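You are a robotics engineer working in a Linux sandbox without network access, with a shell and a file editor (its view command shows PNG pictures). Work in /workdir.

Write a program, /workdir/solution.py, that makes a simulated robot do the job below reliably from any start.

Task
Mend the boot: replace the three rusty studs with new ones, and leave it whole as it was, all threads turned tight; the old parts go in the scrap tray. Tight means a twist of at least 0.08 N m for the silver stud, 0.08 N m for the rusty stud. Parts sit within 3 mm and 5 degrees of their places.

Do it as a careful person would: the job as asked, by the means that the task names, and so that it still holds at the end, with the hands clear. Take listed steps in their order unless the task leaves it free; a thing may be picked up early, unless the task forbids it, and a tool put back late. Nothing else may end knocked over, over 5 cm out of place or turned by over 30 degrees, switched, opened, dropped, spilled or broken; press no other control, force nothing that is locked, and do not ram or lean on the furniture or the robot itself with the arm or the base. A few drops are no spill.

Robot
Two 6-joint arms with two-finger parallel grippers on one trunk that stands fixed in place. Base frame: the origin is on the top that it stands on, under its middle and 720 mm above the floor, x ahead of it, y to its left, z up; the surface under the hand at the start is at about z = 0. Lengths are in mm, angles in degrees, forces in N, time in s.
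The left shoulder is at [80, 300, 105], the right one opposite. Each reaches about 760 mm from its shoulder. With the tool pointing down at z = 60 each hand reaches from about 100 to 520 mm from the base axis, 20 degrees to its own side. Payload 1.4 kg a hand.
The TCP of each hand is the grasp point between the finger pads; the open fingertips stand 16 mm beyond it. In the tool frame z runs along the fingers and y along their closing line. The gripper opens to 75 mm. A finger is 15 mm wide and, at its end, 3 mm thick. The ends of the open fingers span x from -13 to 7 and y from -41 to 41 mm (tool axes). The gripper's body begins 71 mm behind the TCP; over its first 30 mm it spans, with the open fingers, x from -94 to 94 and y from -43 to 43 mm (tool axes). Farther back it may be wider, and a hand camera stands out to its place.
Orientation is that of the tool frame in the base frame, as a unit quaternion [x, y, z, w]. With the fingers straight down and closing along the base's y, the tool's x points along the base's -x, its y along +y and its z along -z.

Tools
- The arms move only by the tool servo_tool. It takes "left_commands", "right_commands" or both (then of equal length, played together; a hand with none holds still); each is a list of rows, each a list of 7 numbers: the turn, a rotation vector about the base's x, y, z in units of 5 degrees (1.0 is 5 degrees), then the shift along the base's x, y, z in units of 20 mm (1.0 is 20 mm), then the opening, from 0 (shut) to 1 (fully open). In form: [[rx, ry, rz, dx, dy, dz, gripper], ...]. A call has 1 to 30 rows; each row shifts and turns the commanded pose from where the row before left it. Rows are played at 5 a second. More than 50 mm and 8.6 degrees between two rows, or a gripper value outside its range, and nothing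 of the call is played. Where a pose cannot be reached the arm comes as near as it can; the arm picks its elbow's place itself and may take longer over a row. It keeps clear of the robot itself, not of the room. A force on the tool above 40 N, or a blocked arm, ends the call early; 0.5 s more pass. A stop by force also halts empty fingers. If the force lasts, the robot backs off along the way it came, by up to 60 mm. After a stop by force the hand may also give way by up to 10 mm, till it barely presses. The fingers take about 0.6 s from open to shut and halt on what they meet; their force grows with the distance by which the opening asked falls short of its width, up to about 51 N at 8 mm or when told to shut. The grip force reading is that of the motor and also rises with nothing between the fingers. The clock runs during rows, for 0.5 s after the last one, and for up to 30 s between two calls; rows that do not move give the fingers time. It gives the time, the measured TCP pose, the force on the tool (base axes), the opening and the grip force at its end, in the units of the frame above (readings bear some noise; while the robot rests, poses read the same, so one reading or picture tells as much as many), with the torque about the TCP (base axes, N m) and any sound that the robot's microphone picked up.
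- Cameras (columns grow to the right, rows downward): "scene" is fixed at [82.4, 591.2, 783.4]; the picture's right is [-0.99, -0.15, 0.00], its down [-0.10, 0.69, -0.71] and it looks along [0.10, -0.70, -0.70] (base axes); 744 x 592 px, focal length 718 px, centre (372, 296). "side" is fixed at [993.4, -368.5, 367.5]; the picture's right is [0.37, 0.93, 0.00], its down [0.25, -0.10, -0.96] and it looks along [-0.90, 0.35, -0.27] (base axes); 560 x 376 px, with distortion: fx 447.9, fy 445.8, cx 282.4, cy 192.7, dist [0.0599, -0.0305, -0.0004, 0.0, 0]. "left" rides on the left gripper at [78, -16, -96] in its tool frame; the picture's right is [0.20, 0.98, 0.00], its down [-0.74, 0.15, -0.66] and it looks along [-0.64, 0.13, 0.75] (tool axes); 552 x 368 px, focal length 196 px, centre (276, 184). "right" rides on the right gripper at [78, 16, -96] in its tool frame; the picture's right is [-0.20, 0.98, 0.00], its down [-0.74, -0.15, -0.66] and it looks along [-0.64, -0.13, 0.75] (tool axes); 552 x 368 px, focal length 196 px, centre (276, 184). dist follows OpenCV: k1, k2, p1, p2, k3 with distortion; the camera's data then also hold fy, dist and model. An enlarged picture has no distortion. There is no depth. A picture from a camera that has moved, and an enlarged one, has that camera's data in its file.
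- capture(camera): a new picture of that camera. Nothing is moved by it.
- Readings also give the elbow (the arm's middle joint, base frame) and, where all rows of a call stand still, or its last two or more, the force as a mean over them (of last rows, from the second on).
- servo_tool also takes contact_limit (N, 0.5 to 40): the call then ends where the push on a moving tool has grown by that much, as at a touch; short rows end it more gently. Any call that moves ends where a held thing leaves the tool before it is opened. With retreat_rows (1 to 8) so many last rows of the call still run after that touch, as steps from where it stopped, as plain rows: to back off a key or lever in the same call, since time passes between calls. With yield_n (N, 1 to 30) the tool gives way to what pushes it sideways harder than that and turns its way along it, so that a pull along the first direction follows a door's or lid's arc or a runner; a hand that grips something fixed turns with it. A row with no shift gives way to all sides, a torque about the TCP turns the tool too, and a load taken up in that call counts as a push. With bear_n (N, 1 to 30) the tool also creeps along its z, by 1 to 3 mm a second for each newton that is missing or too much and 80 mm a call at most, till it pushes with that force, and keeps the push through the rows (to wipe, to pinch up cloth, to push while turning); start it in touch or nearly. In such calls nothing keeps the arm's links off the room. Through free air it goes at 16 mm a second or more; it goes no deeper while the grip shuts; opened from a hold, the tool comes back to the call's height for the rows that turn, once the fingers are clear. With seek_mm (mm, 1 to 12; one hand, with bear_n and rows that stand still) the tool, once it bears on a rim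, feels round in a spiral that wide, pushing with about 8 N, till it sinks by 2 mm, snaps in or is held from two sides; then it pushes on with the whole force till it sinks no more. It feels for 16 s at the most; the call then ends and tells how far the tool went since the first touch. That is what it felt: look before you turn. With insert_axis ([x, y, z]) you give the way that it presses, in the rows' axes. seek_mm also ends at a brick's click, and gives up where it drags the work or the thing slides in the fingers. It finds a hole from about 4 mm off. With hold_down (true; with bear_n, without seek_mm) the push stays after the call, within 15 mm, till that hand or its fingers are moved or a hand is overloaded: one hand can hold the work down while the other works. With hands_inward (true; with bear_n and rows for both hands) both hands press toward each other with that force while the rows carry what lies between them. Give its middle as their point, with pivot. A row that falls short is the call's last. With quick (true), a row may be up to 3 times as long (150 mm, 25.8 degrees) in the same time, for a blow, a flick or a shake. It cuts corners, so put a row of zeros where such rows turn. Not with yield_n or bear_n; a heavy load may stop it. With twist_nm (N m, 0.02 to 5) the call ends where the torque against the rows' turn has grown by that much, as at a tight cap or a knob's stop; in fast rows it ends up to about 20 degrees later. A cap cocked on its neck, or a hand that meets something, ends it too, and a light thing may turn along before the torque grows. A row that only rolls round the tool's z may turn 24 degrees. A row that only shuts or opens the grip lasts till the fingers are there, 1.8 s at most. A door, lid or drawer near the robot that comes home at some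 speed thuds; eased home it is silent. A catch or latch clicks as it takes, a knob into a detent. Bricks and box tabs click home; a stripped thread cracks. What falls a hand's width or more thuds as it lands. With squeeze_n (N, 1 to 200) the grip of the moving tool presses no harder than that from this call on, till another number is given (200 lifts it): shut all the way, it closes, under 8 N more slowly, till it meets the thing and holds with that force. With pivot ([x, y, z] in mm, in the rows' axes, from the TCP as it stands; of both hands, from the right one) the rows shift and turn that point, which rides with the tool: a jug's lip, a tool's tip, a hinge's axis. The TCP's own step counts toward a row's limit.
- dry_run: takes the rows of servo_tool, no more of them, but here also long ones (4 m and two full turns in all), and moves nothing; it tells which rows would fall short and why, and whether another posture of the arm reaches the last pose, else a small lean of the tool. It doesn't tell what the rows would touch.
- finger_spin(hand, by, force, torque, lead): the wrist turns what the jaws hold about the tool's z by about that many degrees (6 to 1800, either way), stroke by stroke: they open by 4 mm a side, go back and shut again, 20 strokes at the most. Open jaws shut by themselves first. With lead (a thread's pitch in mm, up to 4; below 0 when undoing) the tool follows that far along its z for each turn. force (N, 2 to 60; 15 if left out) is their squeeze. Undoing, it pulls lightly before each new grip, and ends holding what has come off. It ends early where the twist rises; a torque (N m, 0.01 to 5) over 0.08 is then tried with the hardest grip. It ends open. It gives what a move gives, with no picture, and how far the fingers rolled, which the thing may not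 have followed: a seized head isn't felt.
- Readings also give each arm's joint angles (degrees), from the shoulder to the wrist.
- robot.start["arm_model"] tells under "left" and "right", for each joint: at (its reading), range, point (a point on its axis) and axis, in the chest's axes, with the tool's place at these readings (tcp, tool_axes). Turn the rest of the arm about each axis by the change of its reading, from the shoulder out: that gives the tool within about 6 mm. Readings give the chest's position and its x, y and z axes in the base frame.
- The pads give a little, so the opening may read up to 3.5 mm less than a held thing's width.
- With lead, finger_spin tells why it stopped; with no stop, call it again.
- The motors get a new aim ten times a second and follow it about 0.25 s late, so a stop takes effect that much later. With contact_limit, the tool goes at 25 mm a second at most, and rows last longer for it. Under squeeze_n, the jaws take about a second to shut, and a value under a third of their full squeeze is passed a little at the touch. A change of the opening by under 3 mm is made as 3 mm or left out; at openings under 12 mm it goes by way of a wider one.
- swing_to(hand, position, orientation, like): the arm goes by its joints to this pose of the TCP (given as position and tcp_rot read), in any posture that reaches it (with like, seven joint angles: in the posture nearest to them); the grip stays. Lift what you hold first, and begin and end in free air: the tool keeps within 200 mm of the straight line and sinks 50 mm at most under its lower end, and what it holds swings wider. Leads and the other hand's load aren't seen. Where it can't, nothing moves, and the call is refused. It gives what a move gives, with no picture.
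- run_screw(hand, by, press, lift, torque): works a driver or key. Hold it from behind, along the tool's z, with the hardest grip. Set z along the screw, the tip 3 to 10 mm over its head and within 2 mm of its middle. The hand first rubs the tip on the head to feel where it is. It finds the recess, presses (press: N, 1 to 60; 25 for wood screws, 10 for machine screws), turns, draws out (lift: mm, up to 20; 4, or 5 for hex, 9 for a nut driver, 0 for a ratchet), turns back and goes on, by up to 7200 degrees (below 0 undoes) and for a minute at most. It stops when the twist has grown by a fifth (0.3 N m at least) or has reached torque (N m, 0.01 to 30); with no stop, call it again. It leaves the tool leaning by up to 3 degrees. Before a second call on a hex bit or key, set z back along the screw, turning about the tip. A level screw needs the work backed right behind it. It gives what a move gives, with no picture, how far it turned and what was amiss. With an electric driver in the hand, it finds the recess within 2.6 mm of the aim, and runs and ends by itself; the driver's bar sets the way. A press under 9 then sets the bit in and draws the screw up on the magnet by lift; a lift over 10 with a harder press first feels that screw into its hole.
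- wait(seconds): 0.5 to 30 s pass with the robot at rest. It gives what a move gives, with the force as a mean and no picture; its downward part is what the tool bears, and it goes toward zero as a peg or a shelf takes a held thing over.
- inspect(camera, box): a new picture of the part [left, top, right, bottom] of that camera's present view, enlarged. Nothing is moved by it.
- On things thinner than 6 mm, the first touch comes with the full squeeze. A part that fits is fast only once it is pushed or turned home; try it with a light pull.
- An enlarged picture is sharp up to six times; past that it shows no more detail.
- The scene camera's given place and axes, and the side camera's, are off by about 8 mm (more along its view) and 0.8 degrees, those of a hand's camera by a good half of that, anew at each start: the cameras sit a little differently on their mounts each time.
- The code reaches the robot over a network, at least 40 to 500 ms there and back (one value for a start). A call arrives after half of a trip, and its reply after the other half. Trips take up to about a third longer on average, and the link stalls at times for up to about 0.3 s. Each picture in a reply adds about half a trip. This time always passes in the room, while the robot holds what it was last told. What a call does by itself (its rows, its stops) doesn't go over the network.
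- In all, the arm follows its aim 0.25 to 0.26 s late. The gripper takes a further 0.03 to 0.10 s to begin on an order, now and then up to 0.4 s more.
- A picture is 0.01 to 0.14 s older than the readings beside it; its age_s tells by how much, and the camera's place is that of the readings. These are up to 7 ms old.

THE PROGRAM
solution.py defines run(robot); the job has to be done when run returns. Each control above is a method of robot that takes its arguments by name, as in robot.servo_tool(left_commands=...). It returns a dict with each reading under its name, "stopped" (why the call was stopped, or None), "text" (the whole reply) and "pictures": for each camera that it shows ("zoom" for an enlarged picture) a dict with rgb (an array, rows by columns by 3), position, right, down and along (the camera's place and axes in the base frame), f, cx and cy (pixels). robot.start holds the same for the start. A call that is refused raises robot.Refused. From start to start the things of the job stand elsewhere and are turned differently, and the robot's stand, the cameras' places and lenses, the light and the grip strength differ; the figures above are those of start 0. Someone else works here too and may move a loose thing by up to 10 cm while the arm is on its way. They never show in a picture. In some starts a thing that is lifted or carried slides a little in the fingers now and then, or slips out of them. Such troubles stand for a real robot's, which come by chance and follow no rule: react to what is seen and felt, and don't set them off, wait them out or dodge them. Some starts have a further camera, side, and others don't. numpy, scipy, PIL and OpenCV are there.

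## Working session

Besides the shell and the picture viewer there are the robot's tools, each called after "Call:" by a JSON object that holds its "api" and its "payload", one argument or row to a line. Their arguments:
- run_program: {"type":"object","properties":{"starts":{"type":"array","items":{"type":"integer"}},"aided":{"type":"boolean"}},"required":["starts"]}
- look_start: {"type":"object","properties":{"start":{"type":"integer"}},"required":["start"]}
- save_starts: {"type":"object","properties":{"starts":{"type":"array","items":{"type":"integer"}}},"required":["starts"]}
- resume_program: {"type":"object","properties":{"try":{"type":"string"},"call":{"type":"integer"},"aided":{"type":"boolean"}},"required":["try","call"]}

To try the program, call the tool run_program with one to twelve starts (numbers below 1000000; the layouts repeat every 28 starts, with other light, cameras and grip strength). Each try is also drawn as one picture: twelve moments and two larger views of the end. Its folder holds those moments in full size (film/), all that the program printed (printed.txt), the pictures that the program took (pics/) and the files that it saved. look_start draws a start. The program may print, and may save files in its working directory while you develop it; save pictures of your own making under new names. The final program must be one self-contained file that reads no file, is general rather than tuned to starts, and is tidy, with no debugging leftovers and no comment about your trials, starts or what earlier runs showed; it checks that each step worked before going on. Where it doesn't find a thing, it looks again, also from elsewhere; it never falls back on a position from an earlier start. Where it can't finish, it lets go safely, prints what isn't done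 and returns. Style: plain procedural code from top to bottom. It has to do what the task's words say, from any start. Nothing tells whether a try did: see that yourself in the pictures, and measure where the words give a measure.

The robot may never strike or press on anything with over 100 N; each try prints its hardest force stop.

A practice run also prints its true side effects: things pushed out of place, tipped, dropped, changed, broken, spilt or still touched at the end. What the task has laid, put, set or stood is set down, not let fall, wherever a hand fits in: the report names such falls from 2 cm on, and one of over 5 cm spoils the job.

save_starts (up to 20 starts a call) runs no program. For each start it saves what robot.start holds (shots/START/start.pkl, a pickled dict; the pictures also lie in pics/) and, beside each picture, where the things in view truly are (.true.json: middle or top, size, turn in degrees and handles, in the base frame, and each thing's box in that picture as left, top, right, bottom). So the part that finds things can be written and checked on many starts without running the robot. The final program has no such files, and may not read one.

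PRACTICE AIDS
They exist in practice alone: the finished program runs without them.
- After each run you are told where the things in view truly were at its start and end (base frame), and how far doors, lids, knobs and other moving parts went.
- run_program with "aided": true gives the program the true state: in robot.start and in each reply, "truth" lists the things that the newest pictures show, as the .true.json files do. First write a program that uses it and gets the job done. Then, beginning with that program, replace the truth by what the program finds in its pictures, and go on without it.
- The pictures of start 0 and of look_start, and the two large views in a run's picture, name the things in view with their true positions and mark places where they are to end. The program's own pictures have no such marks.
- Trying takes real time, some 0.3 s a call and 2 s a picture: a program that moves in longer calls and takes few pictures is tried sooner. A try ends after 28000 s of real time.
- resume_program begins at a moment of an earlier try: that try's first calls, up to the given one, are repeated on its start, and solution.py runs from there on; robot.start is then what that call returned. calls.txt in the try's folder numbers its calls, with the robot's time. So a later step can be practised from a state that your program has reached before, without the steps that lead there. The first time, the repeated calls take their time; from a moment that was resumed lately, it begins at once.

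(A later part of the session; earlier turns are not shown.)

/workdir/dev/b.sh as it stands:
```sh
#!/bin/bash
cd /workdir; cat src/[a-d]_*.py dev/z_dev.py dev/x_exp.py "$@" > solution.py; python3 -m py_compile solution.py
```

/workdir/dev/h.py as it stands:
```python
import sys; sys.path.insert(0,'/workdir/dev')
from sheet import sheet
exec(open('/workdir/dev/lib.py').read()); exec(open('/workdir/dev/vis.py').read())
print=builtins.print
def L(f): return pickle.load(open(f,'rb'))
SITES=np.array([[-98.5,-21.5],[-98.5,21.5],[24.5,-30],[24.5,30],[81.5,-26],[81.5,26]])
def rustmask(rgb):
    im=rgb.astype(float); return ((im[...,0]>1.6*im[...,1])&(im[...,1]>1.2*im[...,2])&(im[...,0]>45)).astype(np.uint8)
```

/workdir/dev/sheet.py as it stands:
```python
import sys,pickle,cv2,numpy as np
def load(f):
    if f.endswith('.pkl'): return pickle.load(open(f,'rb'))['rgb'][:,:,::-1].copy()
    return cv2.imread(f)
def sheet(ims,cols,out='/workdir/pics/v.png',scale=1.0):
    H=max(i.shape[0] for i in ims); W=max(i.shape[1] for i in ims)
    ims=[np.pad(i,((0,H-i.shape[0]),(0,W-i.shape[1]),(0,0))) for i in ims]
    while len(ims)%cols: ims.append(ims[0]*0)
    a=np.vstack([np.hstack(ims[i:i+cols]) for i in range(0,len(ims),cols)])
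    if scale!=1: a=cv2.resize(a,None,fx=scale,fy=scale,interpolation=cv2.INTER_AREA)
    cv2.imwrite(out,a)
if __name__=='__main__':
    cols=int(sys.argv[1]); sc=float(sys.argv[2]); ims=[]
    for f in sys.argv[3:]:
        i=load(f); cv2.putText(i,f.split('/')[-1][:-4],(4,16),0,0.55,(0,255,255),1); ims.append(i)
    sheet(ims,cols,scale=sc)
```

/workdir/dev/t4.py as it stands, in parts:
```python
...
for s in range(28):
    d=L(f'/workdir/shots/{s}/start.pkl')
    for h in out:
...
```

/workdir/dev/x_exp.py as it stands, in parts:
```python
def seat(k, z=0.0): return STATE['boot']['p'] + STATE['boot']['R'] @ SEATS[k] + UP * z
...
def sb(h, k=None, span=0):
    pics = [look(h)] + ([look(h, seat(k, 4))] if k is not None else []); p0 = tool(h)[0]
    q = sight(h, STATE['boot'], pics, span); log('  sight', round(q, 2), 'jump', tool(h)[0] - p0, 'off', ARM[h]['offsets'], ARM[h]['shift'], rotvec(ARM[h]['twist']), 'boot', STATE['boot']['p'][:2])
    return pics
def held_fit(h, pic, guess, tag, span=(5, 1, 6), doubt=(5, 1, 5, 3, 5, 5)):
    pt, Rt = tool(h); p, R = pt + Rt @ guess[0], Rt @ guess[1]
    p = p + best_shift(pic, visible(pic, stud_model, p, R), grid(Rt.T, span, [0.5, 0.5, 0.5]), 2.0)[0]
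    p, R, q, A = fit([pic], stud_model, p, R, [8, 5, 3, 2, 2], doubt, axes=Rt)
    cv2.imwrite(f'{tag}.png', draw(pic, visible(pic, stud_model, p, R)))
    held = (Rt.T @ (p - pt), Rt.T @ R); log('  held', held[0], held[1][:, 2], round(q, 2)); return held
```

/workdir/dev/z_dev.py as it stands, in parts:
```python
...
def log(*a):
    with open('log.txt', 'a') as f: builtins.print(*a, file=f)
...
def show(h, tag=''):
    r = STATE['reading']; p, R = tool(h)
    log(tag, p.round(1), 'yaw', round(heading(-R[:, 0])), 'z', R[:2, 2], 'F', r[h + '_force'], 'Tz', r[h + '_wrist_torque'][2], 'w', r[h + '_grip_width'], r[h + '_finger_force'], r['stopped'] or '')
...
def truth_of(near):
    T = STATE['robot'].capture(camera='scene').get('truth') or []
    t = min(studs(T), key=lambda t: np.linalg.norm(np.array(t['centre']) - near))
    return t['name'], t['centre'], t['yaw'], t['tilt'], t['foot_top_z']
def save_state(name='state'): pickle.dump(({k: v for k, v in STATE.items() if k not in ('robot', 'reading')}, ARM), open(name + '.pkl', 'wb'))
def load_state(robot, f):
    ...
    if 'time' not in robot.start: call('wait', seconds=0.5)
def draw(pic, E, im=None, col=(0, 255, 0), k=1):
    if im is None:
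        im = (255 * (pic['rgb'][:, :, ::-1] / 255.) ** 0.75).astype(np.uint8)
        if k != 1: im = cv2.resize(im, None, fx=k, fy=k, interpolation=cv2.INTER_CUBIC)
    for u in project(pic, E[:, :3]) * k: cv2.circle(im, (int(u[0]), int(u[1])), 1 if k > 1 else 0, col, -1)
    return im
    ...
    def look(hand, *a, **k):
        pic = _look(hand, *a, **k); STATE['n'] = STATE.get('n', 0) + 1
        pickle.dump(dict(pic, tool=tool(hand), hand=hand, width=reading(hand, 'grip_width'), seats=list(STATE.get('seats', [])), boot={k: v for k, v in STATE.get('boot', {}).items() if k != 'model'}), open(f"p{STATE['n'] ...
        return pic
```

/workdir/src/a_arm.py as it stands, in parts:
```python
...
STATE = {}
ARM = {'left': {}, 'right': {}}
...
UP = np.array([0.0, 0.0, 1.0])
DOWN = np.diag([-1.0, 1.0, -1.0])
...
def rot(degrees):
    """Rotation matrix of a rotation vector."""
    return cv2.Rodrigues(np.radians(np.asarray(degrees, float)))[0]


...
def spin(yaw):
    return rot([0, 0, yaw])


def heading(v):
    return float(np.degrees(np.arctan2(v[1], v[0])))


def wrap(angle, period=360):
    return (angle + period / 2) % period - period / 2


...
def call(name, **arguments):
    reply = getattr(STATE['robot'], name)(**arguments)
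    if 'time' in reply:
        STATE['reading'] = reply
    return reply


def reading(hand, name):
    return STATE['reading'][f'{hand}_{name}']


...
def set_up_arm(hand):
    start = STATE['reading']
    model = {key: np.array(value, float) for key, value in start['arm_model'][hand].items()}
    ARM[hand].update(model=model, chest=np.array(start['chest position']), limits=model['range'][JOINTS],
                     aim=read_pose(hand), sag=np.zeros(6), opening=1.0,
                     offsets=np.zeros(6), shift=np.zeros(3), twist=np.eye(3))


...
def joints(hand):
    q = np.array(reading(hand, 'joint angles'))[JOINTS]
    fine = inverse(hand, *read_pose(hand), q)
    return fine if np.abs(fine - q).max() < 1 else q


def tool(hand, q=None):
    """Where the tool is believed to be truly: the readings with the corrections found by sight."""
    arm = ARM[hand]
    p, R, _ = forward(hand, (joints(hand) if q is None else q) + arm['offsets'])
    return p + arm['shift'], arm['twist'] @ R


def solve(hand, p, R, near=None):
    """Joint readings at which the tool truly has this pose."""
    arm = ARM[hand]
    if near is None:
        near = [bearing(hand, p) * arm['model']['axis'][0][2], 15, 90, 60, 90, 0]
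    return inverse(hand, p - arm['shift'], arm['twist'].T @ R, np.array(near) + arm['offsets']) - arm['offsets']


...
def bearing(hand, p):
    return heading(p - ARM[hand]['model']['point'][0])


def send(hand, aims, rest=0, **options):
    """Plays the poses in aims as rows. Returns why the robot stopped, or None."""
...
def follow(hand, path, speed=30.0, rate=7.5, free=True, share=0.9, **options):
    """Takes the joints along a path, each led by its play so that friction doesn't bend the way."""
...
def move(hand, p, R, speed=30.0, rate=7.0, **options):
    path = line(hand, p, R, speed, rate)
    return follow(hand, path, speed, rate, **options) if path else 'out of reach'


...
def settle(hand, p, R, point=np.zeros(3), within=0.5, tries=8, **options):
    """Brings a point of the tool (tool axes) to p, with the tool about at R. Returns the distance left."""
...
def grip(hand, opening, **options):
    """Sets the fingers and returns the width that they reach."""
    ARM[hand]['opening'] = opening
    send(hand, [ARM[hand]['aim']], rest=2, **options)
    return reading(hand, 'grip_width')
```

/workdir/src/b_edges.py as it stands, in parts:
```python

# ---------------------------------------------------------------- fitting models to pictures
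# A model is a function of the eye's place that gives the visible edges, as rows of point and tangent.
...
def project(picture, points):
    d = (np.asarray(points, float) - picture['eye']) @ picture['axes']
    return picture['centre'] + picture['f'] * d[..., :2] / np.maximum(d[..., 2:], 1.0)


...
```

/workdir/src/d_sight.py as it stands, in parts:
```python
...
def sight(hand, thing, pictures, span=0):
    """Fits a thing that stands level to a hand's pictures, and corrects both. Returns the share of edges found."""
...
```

```bash
cd /workdir; cat runs/016_start0/log.txt | cut -c1-170; tail -3 runs/016_start0/calls.txt
```

```text
cal 0.8565904897585689
72.60611239125886 -23.000000000000014 180
  sight 0.77 jump [ 8.67 -5.43 -3.8 ] off [-0.81  0.73  0.55  0.51  2.21  0.16] [1.21 0.08 0.22] [-0.49 -0.81 -0.24] boot [146.56  10.97]
  sight 0.81 jump [-0.57  0.11  1.25] off [-0.77  0.35  0.71  0.55  2.08  0.02] [1.73 1.01 0.64] [-0.73 -0.91  0.03] boot [146.73  10.94]
before [0.4  0.1  0.29]
  sight 0.8 jump [0.09 0.03 0.21] off [-0.79  0.34  0.7   0.56  2.05  0.02] [1.8  1.06 0.73] [-0.86 -0.72 -0.02] boot [146.66  10.96]
centred [0.48 0.13 0.5 ]
shut [131.6 -73.2 131.9] yaw -23 z [ 0.01 -0.  ] F [0.7, 0.8, 0.9] Tz 0.05 w 16.1 22.7 
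rolled 7 [-1.91  1.75  1.31] [129.2 -71.1 132.8] yaw 157 z [-0.    0.01] F [0.1, 4.0, 2.7] Tz -0.04 w 16.1 22.5 
0 12 33.67885184288025 23.9
before [-0.58 -0.04  0.01]
  sight 0.8 jump [ 0.26  0.23 -0.16] off [-0.8   0.32  0.65  0.6   2.05  0.03] [2.   1.27 0.28] [-0.78 -0.6  -0.01] boot [146.37  10.67]
centred [-0.04  0.48 -0.14]
shut [131.  -73.2 131.9] yaw -23 z [-0.  0.] F [0.4, 1.2, 0.5] Tz 0.05 w 16.3 25.3 
rolled 12 [-1.19  2.06  0.79] [129.6 -71.1 132.8] yaw 157 z [-0.    0.01] F [0.7, 4.5, 2.8] Tz -0.07 w 16.3 25.0 
1 20 48.50410318374634 33.5
before [ 0.8  -0.93  0.77]
  sight 0.8 jump [0.13 0.05 0.08] off [-0.8   0.33  0.64  0.61  2.05  0.03] [2.13 1.28 0.32] [-0.71 -0.72 -0.03] boot [146.17  10.6 ]
centred [ 0.16 -0.2  -0.06]
shut [130.8 -72.3 132.8] yaw -23 z [-0.  0.] F [0.7, 1.2, 1.4] Tz -0.01 w 16.3 23.6 
rolled 7 [-0.49  1.87  0.96] [130.1 -71.3 133.5] yaw 157 z [-0.    0.01] F [0.0, 2.2, 2.6] Tz -0.06 w 16.3 24.0 
2 12 69.31054401397705 47.1
before [-0.04 -0.6  -1.27]
  sight 0.8 jump [-0.12 -0.22  0.02] off [-0.8   0.34  0.65  0.59  2.04  0.03] [2.03 1.06 0.44] [-0.87 -0.64 -0.01] boot [146.37  10.93]
centred [-0.89 -0.75 -1.16]
shut [130.4 -72.6 132.2] yaw -23 z [0. 0.] F [-0.4, -0.6, 0.2] Tz -0.04 w 16.3 23.7 
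rolled 12 [-0.85  1.42 -0.27] [129.9 -71.4 132.7] yaw 157 z [-0. -0.] F [1.0, 1.6, 0.3] Tz -0.05 w 16.3 23.9 
3 20 84.18283891677856 58.4
before [ 0.97 -0.28 -0.65]
  sight 0.8 jump [-0.01  0.13  0.2 ] off [-0.8   0.32  0.66  0.6   2.04  0.03] [2.05 1.23 0.61] [-0.78 -0.77  0.01] boot [146.39  10.73]
centred [ 0.4   0.38 -0.06]
shut [130.9 -72.8 133.4] yaw -22 z [0. 0.] F [1.7, -0.1, -1.2] Tz -0.02 w 16.3 23.0 
rolled 7 [-1.15  1.95  0.75] [129.6 -71.1 134.2] yaw 157 z [-0.    0.01] F [0.1, 3.8, 1.9] Tz -0.04 w 16.3 23.1 
4 12 104.71677207946777 72.0
before [ 0.17  0.08 -0.4 ]
  sight 0.79 jump [-0.05 -0.07 -0.23] off [-0.8   0.31  0.67  0.6   2.05  0.03] [2.01 1.21 0.39] [-0.76 -0.73  0.03] boot [146.49  10.83]
centred [ 0.04 -0.09 -0.63]
shut [131.3 -73.3 133.3] yaw -24 z [0. 0.] F [0.3, 2.6, -0.2] Tz 0.04 w 16.3 23.9 
rolled 12 [-1.24  2.29 -0.1 ] [129.6 -70.7 133.9] yaw 157 z [0. 0.] F [1.2, 3.9, 4.9] Tz -0.04 w 16.3 23.7 
5 20 120.20982527732849 81.8
before [-0.75 -1.46  0.12]
  sight 0.82 jump [ 0.15 -0.13  0.11] off [-0.79  0.32  0.67  0.6   2.05  0.03] [2.17 1.06 0.5 ] [-0.81 -0.65 -0.03] boot [146.24  11.05]
centred [ 0.41 -0.42  0.21]
shut [131.  -72.9 134. ] yaw -23 z [-0. -0.] F [-1.8, -2.3, 0.7] Tz -0.03 w 16.3 23.4 
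rolled 7 [-0.98  1.48  0.43] [129.6 -71.3 134.9] yaw 157 z [0. 0.] F [0.8, 2.7, 0.9] Tz -0.07 w 16.3 23.5 
6 12 142.07427382469177 96.2
before [-0.5  -2.02 -1.24]
  sight 0.8 jump [-0.09  0.03 -0.22] off [-0.79  0.32  0.66  0.6   2.05  0.03] [2.06 1.06 0.28] [-0.83 -0.6   0.03] boot [146.42  10.99]
centred [-0.16  0.48  0.06]
shut [130.  -72.  135.4] yaw -23 z [-0.  0.] F [0.5, -0.8, -0.6] Tz 0.02 w 16.3 23.6 
rolled 12 [-0.51  1.17  0.74] [130.2 -71.6 135.7] yaw 157 z [ 0. -0.] F [0.5, 2.9, 3.7] Tz -0.07 w 16.3 23.9 
7 20 158.03194403648376 107.0
before [ 0.13 -0.54 -0.87]
  sight 0.8 jump [0.19 0.21 0.01] off [-0.79  0.32  0.66  0.59  2.05  0.03] [2.24 1.27 0.3 ] [-0.78 -0.6  -0.07] boot [146.07  10.68]
centred [ 0.15  0.82 -0.48]
shut [130.6 -72.3 135. ] yaw -23 z [ 0. -0.] F [0.9, 0.7, 0.3] Tz -0.01 w 16.3 22.7 
rolled 7 [-0.69  2.32  0.39] [129.8 -70.8 135.9] yaw 157 z [0.   0.01] F [2.5, 3.5, 2.3] Tz -0.01 w 16.3 23.3 
8 12 180.411052942276 120.8
before [-0.24  0.05  0.42]
  sight 0.79 jump [-0.14  0.01  0.05] off [-0.79  0.32  0.66  0.59  2.04  0.03] [2.1  1.27 0.35] [-0.8  -0.71  0.04] boot [146.35  10.65]
centred [-0.48  0.06  0.47]
shut [130.4 -73.1 136. ] yaw -23 z [0.   0.01] F [0.0, 1.7, 0.0] Tz 0.04 w 16.3 24.0 
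rolled 12 [-0.45  2.03  0.87] [130.2 -71.1 136.9] yaw 157 z [0. 0.] F [2.1, 3.4, 1.4] Tz -0.04 w 16.3 23.8 
pull [130.4 -71.4 136.9] yaw 157 z [ 0.01 -0.  ] F [1.4, -3.1, -6.4] Tz 0.06 w 16.3 23.9 
9 20 198.76138758659363 132.1
before [-1.29 -1.13 -0.21]
  sight 0.81 jump [-0.07  0.01  0.08] off [-0.8   0.32  0.66  0.59  2.04  0.03] [2.03 1.28 0.42] [-0.71 -0.66 -0.01] boot [146.4   10.63]
centred [-0.46  0.63 -0.39]
shut [131.  -72.4 135.6] yaw -23 z [-0.  0.] F [-1.0, -1.1, 1.1] Tz -0.01 w 16.3 23.1 
rolled 7 [-0.08  1.84 -0.01] [130.8 -71.3 136.5] yaw 157 z [-0.    0.01] F [-0.6, 3.1, 1.9] Tz -0.07 w 16.3 23.4 
pull [131.  -71.5 136.5] yaw 157 z [-0.01 -0.01] F [-0.4, -1.4, -5.3] Tz 0.05 w 16.3 22.8 
10 12 222.3854250907898 147.2
before [ 0.48 -0.7  -0.65]
  sight 0.81 jump [0.03 0.01 0.01] off [-0.79  0.33  0.66  0.6   2.05  0.03] [2.06 1.29 0.44] [-0.76 -0.58  0.04] boot [146.4  10.6]
centred [ 0.29  0.24 -0.44]
shut [131.1 -72.5 136.7] yaw -23 z [0. 0.] F [1.2, 0.0, -0.4] Tz 0.01 w 16.3 23.1 
rolled 12 [-1.09  1.63  0.33] [129.6 -71.5 137.3] yaw 157 z [-0.  0.] F [0.7, 2.6, 0.8] Tz -0.03 w 16.3 22.9 
pull [129.6 -71.5 141. ] yaw 157 z [-0.01  0.  ] F [-0.1, -1.7, -2.2] Tz -0.01 w 16.3 23.1 
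  sight 0.65 jump [-1.19 -0.28 -0.1 ] off [-0.63  0.44  0.57  0.53  2.11  0.32] [1.42 0.26 0.47] [-0.44 -0.81  0.21] boot [146.65  10.65]
('rusty stud', [130.0, -74.0, 141.0], -137.0, 0, [128.0, 153.0])
  held [ 0.77 -0.03 17.64] [-0.01 -0.01 -1.  ] 0.63
82 156.8 s capture
83 156.9 s inspect
84 157.1 s capture
```

```bash
cd /workdir
python3 - <<'EOF'
s=open('/workdir/dev/z_dev.py').read()
a=s.index('def save_state'); b=s.index('def draw')
s=s[:a]+'''def _plain(x):
    if isinstance(x, dict): return {k: _plain(v) for k, v in x.items() if k not in ('robot', 'reading')}
    if callable(x): return ('FUNC', x.__name__)
    return x
def _live(x):
    if isinstance(x, dict): return {k: _live(v) for k, v in x.items()}
    if isinstance(x, tuple) and len(x) == 2 and isinstance(x[0], str) and x[0] == 'FUNC': return globals()[x[1]]
    return x
def save_state(name='state'): pickle.dump((_plain(STATE), _plain(ARM)), open(name + '.pkl', 'wb'))
def load_state(robot, f):
    a, b = pickle.load(open(f'/workdir/runs/{f}.pkl', 'rb')); STATE.update(_live(a)); ARM.update(_live(b)); STATE['robot'] = robot; STATE['reading'] = robot.start
    if 'time' not in robot.start: call('wait', seconds=0.5)
'''+s[b:]
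open('/workdir/dev/z_dev.py','w').write(s)
EOF
cat > dev/e13.py <<'EOF'

def restore(robot):
    STATE['robot'] = robot; call('wait', seconds=0.5)
    st = pickle.load(open('/workdir/shots/0/start.pkl', 'rb')); STATE['reading']['arm_model'] = st['arm_model']
    for h in ARM: set_up_arm(h)
    import glob
    pic = pickle.load(open(sorted(glob.glob('/workdir/runs/016_start0/p0*.pkl'))[-2], 'rb')); p, R = pic['tool']; h = 'right'
    ARM[h].update(offsets=np.array([-0.63, 0.44, 0.57, 0.53, 2.11, 0.32]), shift=np.array([1.42, 0.26, 0.47]), twist=rot([-0.44, -0.81, 0.21]), opening=0,
        camera=dict(f=pic['f'], centre=pic['centre'], size=np.array([552, 368]), eye=(pic['eye'] - p) @ R, axes=R.T @ pic['axes']), spread=np.diag([0.3] * 6 + [1] * 3 + [0.3] * 3))
    STATE['boot'] = dict(pic['boot'], model=boot_model); STATE['seats'] = pic['seats']
    STATE['held'] = (np.array([0.77, -0.03, 17.64]), np.diag([1.0, -1, -1]) @ spin(30))

def where(h, k, tag):
    pics = [look(h, seat(k, 4), 2.0)]; q = sight(h, STATE['boot'], pics)
    held = STATE['held'] = held_fit(h, pics[0], STATE['held'], tag, (2, 0.5, 2))
    p, R = tool(h); log(tag, 'q', round(q, 2), 'tip', p + R @ (held[0] - 6 * held[1][:, 2]) - seat(k), 'axis', R @ held[1][:, 2], truth_of(seat(k))[1:])

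def run(robot):
    restore(robot); h = 'right'; k = 4; az = bearing(h, seat(k)); R = spin(az + 60) @ DOWN
    for j, off in enumerate([(2.5, 0), (0, 1.5), (0, 0)]):
        tip = STATE['held'][0] - 6 * STATE['held'][1][:, 2]; off = np.r_[off, 0]
        move(h, seat(k, 3) + off - R @ tip, R); log('settled', settle(h, seat(k, 1.5) + off, R, tip, within=0.7)); where(h, k, f'a{j}')
        for i in range(2):
            move(h, seat(k, -1 - 2 * i) + off - R @ tip, R, free=False); show(h, f'dn {tool(h)[0] + tool(h)[1] @ tip - seat(k)}')
        where(h, k, f'b{j}')
        if j < 2:
            move(h, seat(k, -3) + off + [0, 5, 0] - R @ tip, R, free=False); show(h, f'side {tool(h)[0] + tool(h)[1] @ tip - seat(k)}'); where(h, k, f'c{j}')
            move(h, seat(k, 8) + off - R @ tip, R, free=False); show(h, f'up {tool(h)[0] + tool(h)[1] @ tip - seat(k)}')
    save_state()
    for i in range(4):
        move(h, seat(k, -3) - spin(-30 * (i + 1)) @ R @ tip, spin(-30 * (i + 1)) @ R, free=False); show(h, f'cw {tool(h)[0] + tool(h)[1] @ tip - seat(k)}')
    where(h, k, 'd')
    move(h, tool(h)[0] + 6 * UP, tool(h)[1], free=False); show(h, f'pull {tool(h)[0] + tool(h)[1] @ tip - seat(k)}')
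    move(h, tool(h)[0], tool(h)[1], free=False)
    save_state('end')
EOF
dev/b.sh dev/e13.py
```

```text
(no output)
```

Call:
{"api": "resume_program", "payload": {
  "try": "runs/016_start0",
  "call": 84,
  "aided": true
}}

```text
start 0: the program ran to its end; ended at 195 s after 59 calls; force stops 0; side effects: rusty stud4 is still touched; picture: runs/017_start0/film.png
truly, at the start (base frame, mm): football boot middle [147.0, 11.0, 57.0], turned -83.0 degrees; silver stud middle [266.0, -432.0, 9.0], turned 24.0 degrees; silver stud middle [157.0, 112.0, 120.0], turned -83.0 degrees; silver stud middle [120.0, -17.0, 120.0], turned -83.0 degrees; silver stud middle [200.0, -413.0, 9.0], turned -180.0 degrees; silver stud middle [264.0, -169.0, 9.0], turned 124.0 degrees; silver stud middle [183.0, -66.0, 120.0], turned -83.0 degrees; rusty stud middle [114.0, 106.0, 120.0], turned -83.0 degrees; rusty stud middle [180.0, -9.0, 120.0], turned -83.0 degrees; rusty stud middle [131.0, -73.0, 120.0], turned -83.0 degrees; scrap tray top [375.0, -305.0, 12.0], turned -90.0 degrees; black right sandal middle [416.0, 310.0, 40.0], turned 136.0 degrees; scrap tray middle [375.0, -305.0, 19.0], turned -90.0 degrees; stud board middle [335.0, -305.0, 9.0], turned -90.0 degrees; pale blue toothbrush middle [415.0, 141.0, 7.0], turned 95.0 degrees; steel pump dish middle [630.0, 292.0, 95.0], slid to -0.0 (shut 0.0, open 6.0)
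truly, at the end (base frame, mm): football boot middle [147.0, 11.0, 57.0], turned -83.0 degrees; silver stud middle [266.0, -432.0, 9.0], turned 24.0 degrees; silver stud middle [156.0, 112.0, 120.0], turned -83.0 degrees; silver stud middle [120.0, -17.0, 120.0], turned -83.0 degrees; silver stud middle [200.0, -413.0, 9.0], turned -180.0 degrees; silver stud middle [264.0, -169.0, 9.0], turned 124.0 degrees; silver stud middle [182.0, -67.0, 120.0], turned -83.0 degrees; rusty stud middle [114.0, 106.0, 120.0], turned -83.0 degrees; rusty stud middle [180.0, -10.0, 120.0], turned -83.0 degrees; rusty stud middle [131.0, -73.0, 126.0], turned 134.0 degrees; scrap tray top [375.0, -305.0, 12.0], turned -90.0 degrees; black right sandal middle [416.0, 310.0, 40.0], turned 136.0 degrees; pale blue toothbrush middle [415.0, 141.0, 7.0], turned 95.0 degrees; steel pump dish middle [630.0, 292.0, 95.0], slid to -0.0 (shut 0.0, open 6.0); steel pump collar middle [630.0, 292.0, 48.0], turned -81.0 degrees; cotton swab middle [568.0, 439.0, 27.0], turned -74.0 degrees
truly, parts that move: steel pump dish slides from 0 (shut) to 6 (open) mm: -0 at the start, -0 to -0 on the way, -0 at the end
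```

```bash
cd /workdir; cat runs/017_start0/log.txt | cut -c1-170; tail -1 runs/017_start0/calls.txt
```

```text
settled 1.8069165293222675
  held [ 0.7  -0.03 17.85] [-0.02 -0.01 -1.  ] 0.66
a0 q 0.74 tip [ 4.6  -2.    1.76] axis [-0.    0.02  1.  ] ([136.0, -75.0, 129.0], -108.0, 0, [116.0, 141.0])
dn [ 4.59  0.74 -0.61] [134.5 -71.8 137. ] yaw 132 z [0. 0.] F [0.6, 0.8, 3.0] Tz 0.04 w 16.3 23.1 
dn [ 3.34  1.05 -0.58] [133.3 -71.7 137.1] yaw 133 z [0.   0.01] F [1.0, 1.9, 3.7] Tz -0.02 w 16.3 23.9 
  held [ 0.77  0.02 17.82] [-0.02 -0.01 -1.  ] 0.68
b0 q 0.74 tip [ 4.11  0.16 -0.61] axis [-0.01  0.02  1.  ] ([135.0, -73.0, 126.0], -107.0, 0, [114.0, 139.0])
side [ 3.9   3.54 -0.74] [133.5 -68.8 136.9] yaw 132 z [0.01 0.01] F [-0.3, -4.1, -0.5] Tz 0.03 w 16.3 23.5 
  held [ 0.72  0.02 17.95] [-0.03 -0.01 -1.  ] 0.66
c0 q 0.72 tip [ 4.14  2.87 -0.67] axis [-0.02  0.02  1.  ] ([135.0, -70.0, 126.0], -108.0, 0, [114.0, 139.0])
up [3.31 1.02 8.28] [132.8 -70.9 145.9] yaw 133 z [0. 0.] F [0.2, 2.0, 0.0] Tz -0.03 w 16.3 23.4 
settled 1.1919373512748543
  held [ 0.37 -0.07 18.13] [-0.01 -0.01 -1.  ] 0.68
a1 q 0.76 tip [-0.48  2.47  1.87] axis [-0.01  0.01  1.  ] ([131.0, -71.0, 129.0], -107.0, 0, [117.0, 141.0])
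dn [-0.56  0.   -0.74] [129.8 -71.9 137.2] yaw 133 z [-0. -0.] F [-0.2, 1.8, 2.5] Tz -0.02 w 16.3 23.5 
dn [-0.82  0.24 -0.82] [129.4 -71.7 137.1] yaw 133 z [ 0. -0.] F [0.0, -0.5, 3.2] Tz -0.03 w 16.3 23.3 
  held [ 0.83  0.02 17.78] [-0.02 -0.01 -1.  ] 0.65
b1 q 0.76 tip [-0.12 -0.1  -0.79] axis [-0.    0.02  1.  ] ([131.0, -73.0, 126.0], -107.0, 0, [114.0, 138.0])
side [-0.1  -0.13 -1.3 ] [129.8 -71.4 136.6] yaw 132 z [ 0.   -0.02] F [-0.3, -4.8, -0.9] Tz 0.05 w 16.3 23.1 
  held [ 0.64 -0.06 17.9 ] [-0.  0. -1.] 0.68
c1 q 0.77 tip [-0.18  0.05 -1.05] axis [-0.    0.03  1.  ] ([131.0, -73.0, 126.0], -108.0, 0, [114.0, 138.0])
up [0.86 2.21 7.53] [130.9 -69.5 145.5] yaw 132 z [-0. -0.] F [-0.4, 0.1, -1.2] Tz -0.03 w 16.3 23.7 
settled 0.4829399333006881
  held [ 0.65 -0.12 17.99] [-0.01  0.01 -1.  ] 0.67
a2 q 0.76 tip [0.89 0.39 1.22] axis [-0.02  0.    1.  ] ([132.0, -73.0, 128.0], -108.0, 1, [116.0, 141.0])
dn [ 0.02  0.12 -0.95] [129.7 -72.4 137. ] yaw 133 z [-0.  0.] F [0.0, 3.5, 3.4] Tz 0.04 w 16.3 23.4 
dn [-0.12  0.32 -1.14] [129.5 -72.2 136.8] yaw 133 z [0. 0.] F [0.3, 1.3, 5.1] Tz 0.0 w 16.3 23.2 
  held [ 0.5  -0.06 17.7 ] [-0.02 -0.   -1.  ] 0.69
b2 q 0.76 tip [-0.01  0.12 -0.82] axis [-0.01  0.01  1.  ] ([131.0, -73.0, 126.0], -107.0, 0, [114.0, 138.0])
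cw [ 0.73 -0.79 -1.26] [130.5 -72.9 136.6] yaw 103 z [ 0. -0.] F [-2.3, -4.6, -0.5] Tz 0.06 w 16.3 23.0 
cw [ 1.03 -0.94 -1.51] [131.2 -73.  136.4] yaw 73 z [ 0. -0.] F [-1.6, -1.1, 0.4] Tz 0.07 w 16.3 23.2 
cw [ 0.68 -1.14 -0.98] [131.4 -73.4 136.9] yaw 43 z [-0.01 -0.  ] F [1.7, 3.3, 3.0] Tz 0.08 w 16.3 22.6 
cw [ 0.69 -1.83 -1.18] [131.6 -74.3 136.7] yaw 13 z [-0.01 -0.  ] F [1.7, 2.1, 0.2] Tz 0.02 w 16.3 23.0 
  held [ 0.68  0.02 17.52] [-0.02 -0.01 -1.  ] 0.64
d q 0.73 tip [-0.19  0.09 -0.93] axis [ 0.03 -0.    1.  ] ([131.0, -73.0, 126.0], 134.0, 0, [113.0, 138.0])
pull [-0.88 -1.11 -1.09] [130.6 -73.5 136.8] yaw 13 z [-0.03 -0.03] F [-2.2, -2.4, -6.6] Tz -0.02 w 16.3 23.3 
143 195.4 s servo_tool
```

```bash
cd /workdir
cat > dev/e14.py <<'EOF'

def roll(h, k, z0, z1, y0, y1, rate, **o):
    q = joints(h); path = []
    for t in np.linspace(0, 1, int(abs(y1 - y0) / rate) + 2)[1:]:
        q = solve(h, seat(k, z0 + t * (z1 - z0)), spin(y0 + t * (y1 - y0)) @ DOWN, q); path.append(q)
    return follow(h, path, rate=rate, **o)

def yaw(h): return heading(-tool(h)[1][:, 0])

def run(robot):
    load_state(robot, '017_start0/end'); h = 'right'; k = 4; az = bearing(h, seat(k)); z = 22.5
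    for s in range(16):
        y1 = yaw(h); y0 = az + 75 + wrap(y1 - az - 75, 60)
        grip(h, 0.42); roll(h, k, z, z, y1, y0, 20)
        if s % 4 == 0: sb(h)
        settle(h, seat(k, z), spin(y0) @ DOWN, within=1.0, tries=1)
        grip(h, 0, squeeze_n=25); show(h, 'shut')
        st = roll(h, k, z, z - 0.5, y0, y0 - 180, 7, free=False, twist_nm=0.12); show(h, f'{s} rolled {y0 - yaw(h):.0f}'); z -= 0.5
        if st: break
    log(STATE['reading']['text'][-400:]); log(truth_of(seat(k))); save_state()
    call('wait', seconds=1); show(h, 'wait')
    for i in range(14):
        p, R = ARM[h]['aim']; send(h, [(p, spin(-2) @ R)], rest=1); show(h, f'cw {i} {yaw(h):.1f}')
        if abs(reading(h, 'wrist_torque')[2]) > 0.4: break
    log(truth_of(seat(k)))
    for i in range(20):
        p, R = ARM[h]['aim']; send(h, [(p, spin(2) @ R)], rest=1); show(h, f'ccw {i} {yaw(h):.1f}')
    log(truth_of(seat(k)))
EOF
dev/b.sh dev/e14.py
```

```text
(no output)
```

Call:
{"api": "resume_program", "payload": {
  "try": "runs/017_start0",
  "call": 143,
  "aided": true
}}

```text
start 0: the program ran to its end; ended at 400 s after 94 calls; force stops 0; side effects: rusty stud4 is still touched; picture: runs/018_start0/film.png
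truly, at the start (base frame, mm): football boot middle [147.0, 11.0, 57.0], turned -83.0 degrees; silver stud middle [266.0, -432.0, 9.0], turned 24.0 degrees; silver stud middle [157.0, 112.0, 120.0], turned -83.0 degrees; silver stud middle [120.0, -17.0, 120.0], turned -83.0 degrees; silver stud middle [200.0, -413.0, 9.0], turned -180.0 degrees; silver stud middle [264.0, -169.0, 9.0], turned 124.0 degrees; silver stud middle [183.0, -66.0, 120.0], turned -83.0 degrees; rusty stud middle [114.0, 106.0, 120.0], turned -83.0 degrees; rusty stud middle [180.0, -9.0, 120.0], turned -83.0 degrees; rusty stud middle [131.0, -73.0, 120.0], turned -83.0 degrees; scrap tray top [375.0, -305.0, 12.0], turned -90.0 degrees; black right sandal middle [416.0, 310.0, 40.0], turned 136.0 degrees; scrap tray middle [375.0, -305.0, 19.0], turned -90.0 degrees; stud board middle [335.0, -305.0, 9.0], turned -90.0 degrees; pale blue toothbrush middle [415.0, 141.0, 7.0], turned 95.0 degrees; steel pump dish middle [630.0, 292.0, 95.0], slid to -0.0 (shut 0.0, open 6.0)
truly, at the end (base frame, mm): football boot middle [147.0, 11.0, 57.0], turned -83.0 degrees; silver stud middle [266.0, -432.0, 9.0], turned 24.0 degrees; silver stud middle [157.0, 112.0, 120.0], turned -83.0 degrees; silver stud middle [120.0, -17.0, 120.0], turned -83.0 degrees; silver stud middle [200.0, -413.0, 9.0], turned -180.0 degrees; silver stud middle [264.0, -169.0, 9.0], turned 124.0 degrees; silver stud middle [182.0, -67.0, 120.0], turned -83.0 degrees; rusty stud middle [114.0, 106.0, 120.0], turned -83.0 degrees; rusty stud middle [180.0, -10.0, 120.0], turned -83.0 degrees; rusty stud middle [131.0, -73.0, 120.0], turned -18.0 degrees; scrap tray top [375.0, -305.0, 12.0], turned -90.0 degrees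; black right sandal middle [416.0, 310.0, 40.0], turned 136.0 degrees; pale blue toothbrush middle [415.0, 141.0, 7.0], turned 95.0 degrees; steel pump dish middle [630.0, 292.0, 95.0], slid to -0.0 (shut 0.0, open 6.0); steel pump collar middle [630.0, 292.0, 48.0], turned -81.0 degrees; glass pump bottle middle [630.0, 292.0, 40.0], turned -81.0 degrees
truly, parts that move: steel pump dish slides from 0 (shut) to 6 (open) mm: -0 at the start, -0 to -0 on the way, -0 at the end
```

```bash
cd /workdir; cat runs/018_start0/log.txt | grep -v "^shut" | sed 's/z \[[^]]*\]//' | cut -c1-190; tail -1 runs/018_start0/calls.txt
```

```text
  sight 0.75 jump [ 0.58 -0.91 -0.49] off [-0.87  0.3   0.7   0.68  2.03  0.48] [2.   0.65 0.3 ] [-0.11 -0.42  0.21] boot [145.82  10.79]
0 rolled 179 [129.3 -73.3 136. ] yaw -46  F [2.7, -0.1, 0.2] Tz 0.04 w 16.3 24.7 
1 rolled 179 [129.1 -73.1 135.4] yaw -46  F [1.5, 2.6, -0.4] Tz 0.08 w 16.3 23.5 
2 rolled 180 [129.6 -73.6 135.5] yaw -45  F [1.7, 1.5, 0.1] Tz 0.04 w 16.3 23.2 
3 rolled 180 [129.4 -72.9 135.5] yaw -45  F [2.7, 3.0, 2.7] Tz 0.06 w 16.3 23.5 
  sight 0.78 jump [ 0.02 -0.26 -0.03] off [-0.87  0.31  0.69  0.69  2.02  0.49] [2.05 0.41 0.28] [-0.48 -0.5   0.16] boot [145.75  11.1 ]
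4 rolled 179 [130.7 -74.6 134.1] yaw -44  F [1.1, 2.8, -0.8] Tz 0.08 w 16.1 22.2 
5 rolled 180 [130.1 -74.  134.2] yaw -44  F [2.4, 1.7, 2.9] Tz 0.08 w 16.1 23.2 
6 rolled 180 [130.9 -74.3 133.5] yaw -43  F [2.2, 2.8, 1.6] Tz 0.07 w 16.1 22.3 
7 rolled 180 [128.6 -72.9 132.4] yaw -43  F [1.2, 1.5, 1.9] Tz 0.08 w 16.3 23.9 
  sight 0.77 jump [-0.07  0.33 -0.03] off [-0.87  0.31  0.69  0.69  2.02  0.48] [1.96 0.73 0.25] [-0.39 -0.51  0.16] boot [145.83  10.67]
8 rolled 180 [130.2 -73.9 132.3] yaw -43  F [2.0, 2.3, 1.3] Tz 0.08 w 16.3 23.0 
9 rolled 180 [129.1 -72.7 131.4] yaw -42  F [0.7, 2.6, 0.4] Tz 0.02 w 16.3 23.0 
10 rolled 173 [129.  -72.7 131. ] yaw -35  F [-1.1, -1.4, -0.4] Tz -0.07 w 16.3 22.9 stopped in row 26 (right hand): the torque grew by the amount asked; the commanded pose is now the measur
3
right_finger_force: 22.9
right_joint angles: [62.5, -10.6, 0.0, 112.2, 76.4, 86.2, 96.1]
right_elbow: [46.9, -325.0, 365.1]
right joints allow a turn about the tool's z of: [20.0, -230.0]
chest position: [0.1, -0.1, 105.0]
chest axes: [[1.0, 0.0, 0.0], [0.0, 1.0, 0.0], [0.0, 0.0, 1.0]]
stopped in row 26 (right hand): the torque grew by the amount asked; the commanded pose is now the measured one
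('rusty stud', [131.0, -73.0, 120.0], -34.0, 0, [108.0, 133.0])
wait [129.  -72.7 131. ] yaw -35  F [-0.1, -0.8, -0.8] Tz 0.02 w 16.3 22.3 
cw 0 -35.6 [129.3 -72.7 131.2] yaw -36  F [1.3, 1.2, 1.5] Tz 0.11 w 16.3 23.3 
cw 1 -36.9 [129.2 -72.6 131.2] yaw -37  F [1.1, 1.6, 0.0] Tz 0.16 w 16.3 22.6 
cw 2 -38.6 [129.2 -72.5 131.1] yaw -39  F [0.9, 1.6, 1.6] Tz 0.25 w 16.3 23.7 
cw 3 -40.2 [129.1 -72.3 131.2] yaw -40  F [1.9, 2.4, 1.4] Tz 0.39 w 16.5 24.1 
cw 4 -41.8 [129.1 -72.3 131.2] yaw -42  F [1.2, 2.4, 1.4] Tz 0.34 w 16.5 24.9 
cw 5 -44.1 [128.7 -71.8 131.2] yaw -44  F [1.0, 1.6, 1.2] Tz 0.31 w 16.9 26.1 
cw 6 -46.2 [128.5 -71.6 131.2] yaw -46  F [2.7, 2.3, 1.2] Tz 0.34 w 17.2 27.6 
cw 7 -47.9 [129.3 -71.8 131.2] yaw -48  F [0.5, -0.1, 0.0] Tz 0.34 w 17.4 28.7 
cw 8 -50.3 [129.  -71.5 131.2] yaw -50  F [0.5, 0.7, 2.2] Tz 0.18 w 17.6 25.6 
cw 9 -52.5 [128.9 -71.7 131.3] yaw -52  F [1.2, 1.8, 3.0] Tz 0.23 w 17.8 26.8 
cw 10 -53.0 [129.4 -71.9 131.5] yaw -53  F [1.7, 1.9, 1.8] Tz 0.26 w 17.8 27.4 
cw 11 -53.0 [129.7 -72.  131.5] yaw -53  F [0.9, 2.1, 1.7] Tz 0.2 w 17.8 27.2 
cw 12 -53.5 [129.9 -72.2 131.2] yaw -54  F [-0.4, 2.8, 1.4] Tz 0.25 w 17.8 27.7 
cw 13 -53.8 [129.8 -72.2 131.2] yaw -54  F [0.5, 2.5, 0.5] Tz 0.22 w 17.8 27.4 
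('rusty stud', [131.0, -73.0, 120.0], -36.0, 0, [108.0, 133.0])
ccw 0 -53.3 [130.1 -72.5 131.1] yaw -53  F [-0.2, 2.3, 0.9] Tz 0.1 w 17.8 27.2 
ccw 1 -51.7 [130.1 -72.6 131.1] yaw -52  F [-1.9, 0.9, -0.6] Tz 0.01 w 17.8 27.2 
ccw 2 -50.0 [130.2 -72.9 130.9] yaw -50  F [-2.4, -1.3, -3.0] Tz 0.01 w 17.6 26.3 
ccw 3 -47.8 [130.5 -73.1 130.8] yaw -48  F [-1.4, 0.0, -2.0] Tz 0.05 w 17.4 25.1 
ccw 4 -45.7 [130.8 -73.4 131.3] yaw -46  F [-0.9, 0.7, 0.2] Tz 0.07 w 17.2 23.9 
ccw 5 -44.0 [130.7 -73.3 131.2] yaw -44  F [-1.3, -0.1, -0.9] Tz 0.02 w 16.9 22.8 
ccw 6 -42.0 [130.9 -73.6 131.2] yaw -42  F [-1.9, 0.1, -1.3] Tz 0.05 w 16.7 21.5 
ccw 7 -39.7 [130.7 -73.6 131.2] yaw -40  F [-0.7, -0.1, -0.7] Tz 0.15 w 16.5 23.8 
ccw 8 -38.1 [130.7 -73.5 131.2] yaw -38  F [-1.2, 1.3, -2.8] Tz -0.04 w 16.3 24.1 
ccw 9 -36.6 [131.  -73.8 131.1] yaw -37  F [-2.7, -0.1, -2.3] Tz -0.18 w 16.3 23.6 
ccw 10 -35.0 [130.6 -73.5 131. ] yaw -35  F [-3.1, -0.5, -2.5] Tz -0.16 w 16.3 23.5 
ccw 11 -33.5 [130.8 -73.7 130.8] yaw -33  F [-2.1, -0.3, -2.7] Tz -0.12 w 16.3 23.7 
ccw 12 -31.1 [130.8 -73.8 130.8] yaw -31  F [-1.2, 0.6, -1.6] Tz -0.16 w 16.3 23.7 
ccw 13 -29.1 [130.6 -73.9 130.8] yaw -29  F [-2.3, -1.0, -0.9] Tz -0.15 w 16.3 23.9 
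ccw 14 -27.2 [130.8 -73.9 130.8] yaw -27  F [-2.1, -1.7, -3.1] Tz -0.15 w 16.3 23.9 
ccw 15 -25.1 [130.5 -73.9 130.9] yaw -25  F [-1.3, -1.0, -3.8] Tz -0.15 w 16.3 24.0 
ccw 16 -23.1 [129.9 -74.1 130.8] yaw -23  F [-1.1, -1.6, -1.6] Tz -0.13 w 16.3 23.7 
ccw 17 -21.0 [129.8 -74.1 130.9] yaw -21  F [-0.1, -0.6, -2.6] Tz -0.14 w 16.3 23.9 
ccw 18 -19.2 [130.2 -74.2 130.9] yaw -19  F [-1.9, -0.8, -1.7] Tz -0.13 w 16.3 23.6 
ccw 19 -16.9 [130.3 -74.2 131. ] yaw -17  F [-0.1, 0.3, -1.4] Tz -0.1 w 16.3 23.7 
('rusty stud', [131.0, -73.0, 120.0], -18.0, 0, [108.0, 133.0])
237 400.4 s capture
```

```bash
cd /workdir
python3 - <<'EOF'
import json,glob,numpy as np,collections
sizes={}
for s in range(28):
    T={}
    for f in glob.glob(f'shots/{s}/pics/*.true.json'):
        d=json.load(open(f)); d=d if isinstance(d,list) else d.get('things',d)
        for t in d:
            c=t.get('centre') or t.get('top')
            if c is None: continue
            T[(t['name'],tuple(c))]=t
    boot=[t for t in T.values() if t['name']=='football boot'][0]
    st=[t for t in T.values() if t['name'].endswith(' stud')]
    odd=[(t['name'],t['yaw'],t['centre'][2]) for t in st if t['centre'][2]>100 and (abs(t['yaw']-boot['yaw'])>1 or t['centre'][2]!=120)]
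    out=[]
    for t in st:
        if t['centre'][2]>60: continue
        c=np.array(t['centre']); near=[]
        for o in T.values():
            if o is t or 'centre' not in o or o['name'] in('stud board','scrap tray') or o['centre'][2]>100: continue
            d=np.linalg.norm(np.array(o['centre'][:2])-c[:2])
            if d<(135 if 'stud' not in o['name'] else 50): near.append(f"{o['name'][-9:]}:{d:.0f}"); sizes[o['name']]=o.get('size')
        out.append(f"({c[0]:.0f},{c[1]:.0f},{c[2]:.0f} t{t.get('tilt')}) {' '.join(near)}")
    print(s,odd or '',' | '.join(out))
print(sizes)
EOF
```

```text
0  (266,-432,9 t110)  | (200,-413,9 t90)  | (264,-169,9 t90) 
1  (209,-384,9 t90)  | (320,-212,9 t90)  | (249,-484,9 t90) 
2  (302,-332,17 t90)  | (244,-159,10 t78)  | (215,-288,9 t91) 
3  (232,-287,9 t90)  | (228,-115,9 t90)  | (340,-369,9 t90) brush cup:105
4  (235,-336,17 t90)  | (208,-259,9 t90)  | (310,-398,9 t90) 
5  (346,-349,17 t90) brush cup:126 | (204,-345,9 t90)  | (229,-139,9 t90) 
6  (218,-122,9 t90)  | (204,-215,9 t90)  | (264,-378,9 t90) brush cup:103
7  (377,-119,9 t90)  | (203,-228,9 t90)  | (242,-190,17 t90) 
8  (214,-301,10 t74) lver stud:48 | (211,-349,9 t90) lver stud:48 lver stud:43 | (227,-389,9 t90) lver stud:43 brush cup:116
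9  (307,-102,9 t90)  | (235,-109,9 t90)  | (280,-387,9 t90) brush cup:88
10  (190,-395,9 t90)  | (213,-152,17 t110)  | (310,-107,9 t90) 
11  (259,-266,17 t90)  | (341,-363,9 t90) lver stud:43 brush cup:111 | (308,-335,17 t90) lver stud:43
12  (432,-180,10 t42)  | (207,-200,9 t90)  | (223,-329,9 t90) 
13  (245,-339,17 t90)  | (444,-260,9 t90)  | (334,-205,9 t90) 
14  (335,-344,17 t90) brush cup:128 | (397,-139,9 t105)  | (279,-194,17 t90) 
15  (206,-227,9 t90)  | (244,-170,17 t110) lver stud:39 | (220,-139,9 t90) lver stud:39
16  (285,-200,9 t90)  | (247,-428,17 t90)  | (321,-474,9 t90) 
17  (200,-263,9 t90)  | (358,-223,17 t90)  | (239,-432,9 t90) 
18  (371,-158,9 t90)  | (223,-154,9 t90) lver stud:40 | (210,-192,9 t90) lver stud:40
19  (239,-259,17 t90)  | (314,-169,9 t90) lver stud:47 | (269,-155,9 t90) lver stud:47
20  (229,-312,17 t90)  | (202,-202,9 t90)  | (314,-377,9 t90) 
21  (234,-168,9 t90)  | (331,-122,9 t90) lver stud:29 | (327,-151,9 t90) lver stud:29
22  (250,-338,17 t90)  | (241,-398,9 t90)  | (317,-383,9 t90) 
23  (209,-191,9 t90)  | (254,-410,9 t90) brush cup:82 | (383,-113,9 t90) 
24  (229,-229,17 t90)  | (271,-449,9 t90)  | (402,-175,9 t90) 
25  (281,-339,9 t90)  | (207,-410,9 t90)  | (280,-586,9 t90) 
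26  (348,-313,9 t90)  | (205,-386,9 t90)  | (214,-506,9 t97) 
27  (295,-129,9 t90)  | (368,-112,9 t90)  | (292,-390,9 t90) 
{'cream brush cup': [76.0, 74.0, 95.0], 'silver stud': [20.0, 17.0, 25.0]}
```

```bash
cd /workdir/dev; cat > t9.py <<'EOF'
from h import *
ims=[]
for s in (9,23,25,26,12,16):
    d=L(f'/workdir/shots/{s}/start.pkl')
    c=d['pictures']['scene']; u=project(c,np.array([290,-330,20.])); k=c['f']*270/np.linalg.norm(np.array(c['position'])-[290,-330,20.])
    M=np.array([[250/k,0,250-250/k*u[0]],[0,250/k,200-250/k*u[1]]]); a=cv2.warpAffine(c['rgb'][:,:,::-1],M,(500,400),flags=cv2.INTER_CUBIC)
    cv2.putText(a,str(s),(4,20),0,0.7,(0,255,255),2); ims.append(a)
sheet(ims,3)
EOF
python3 t9.py
```

```text
(no output)
```

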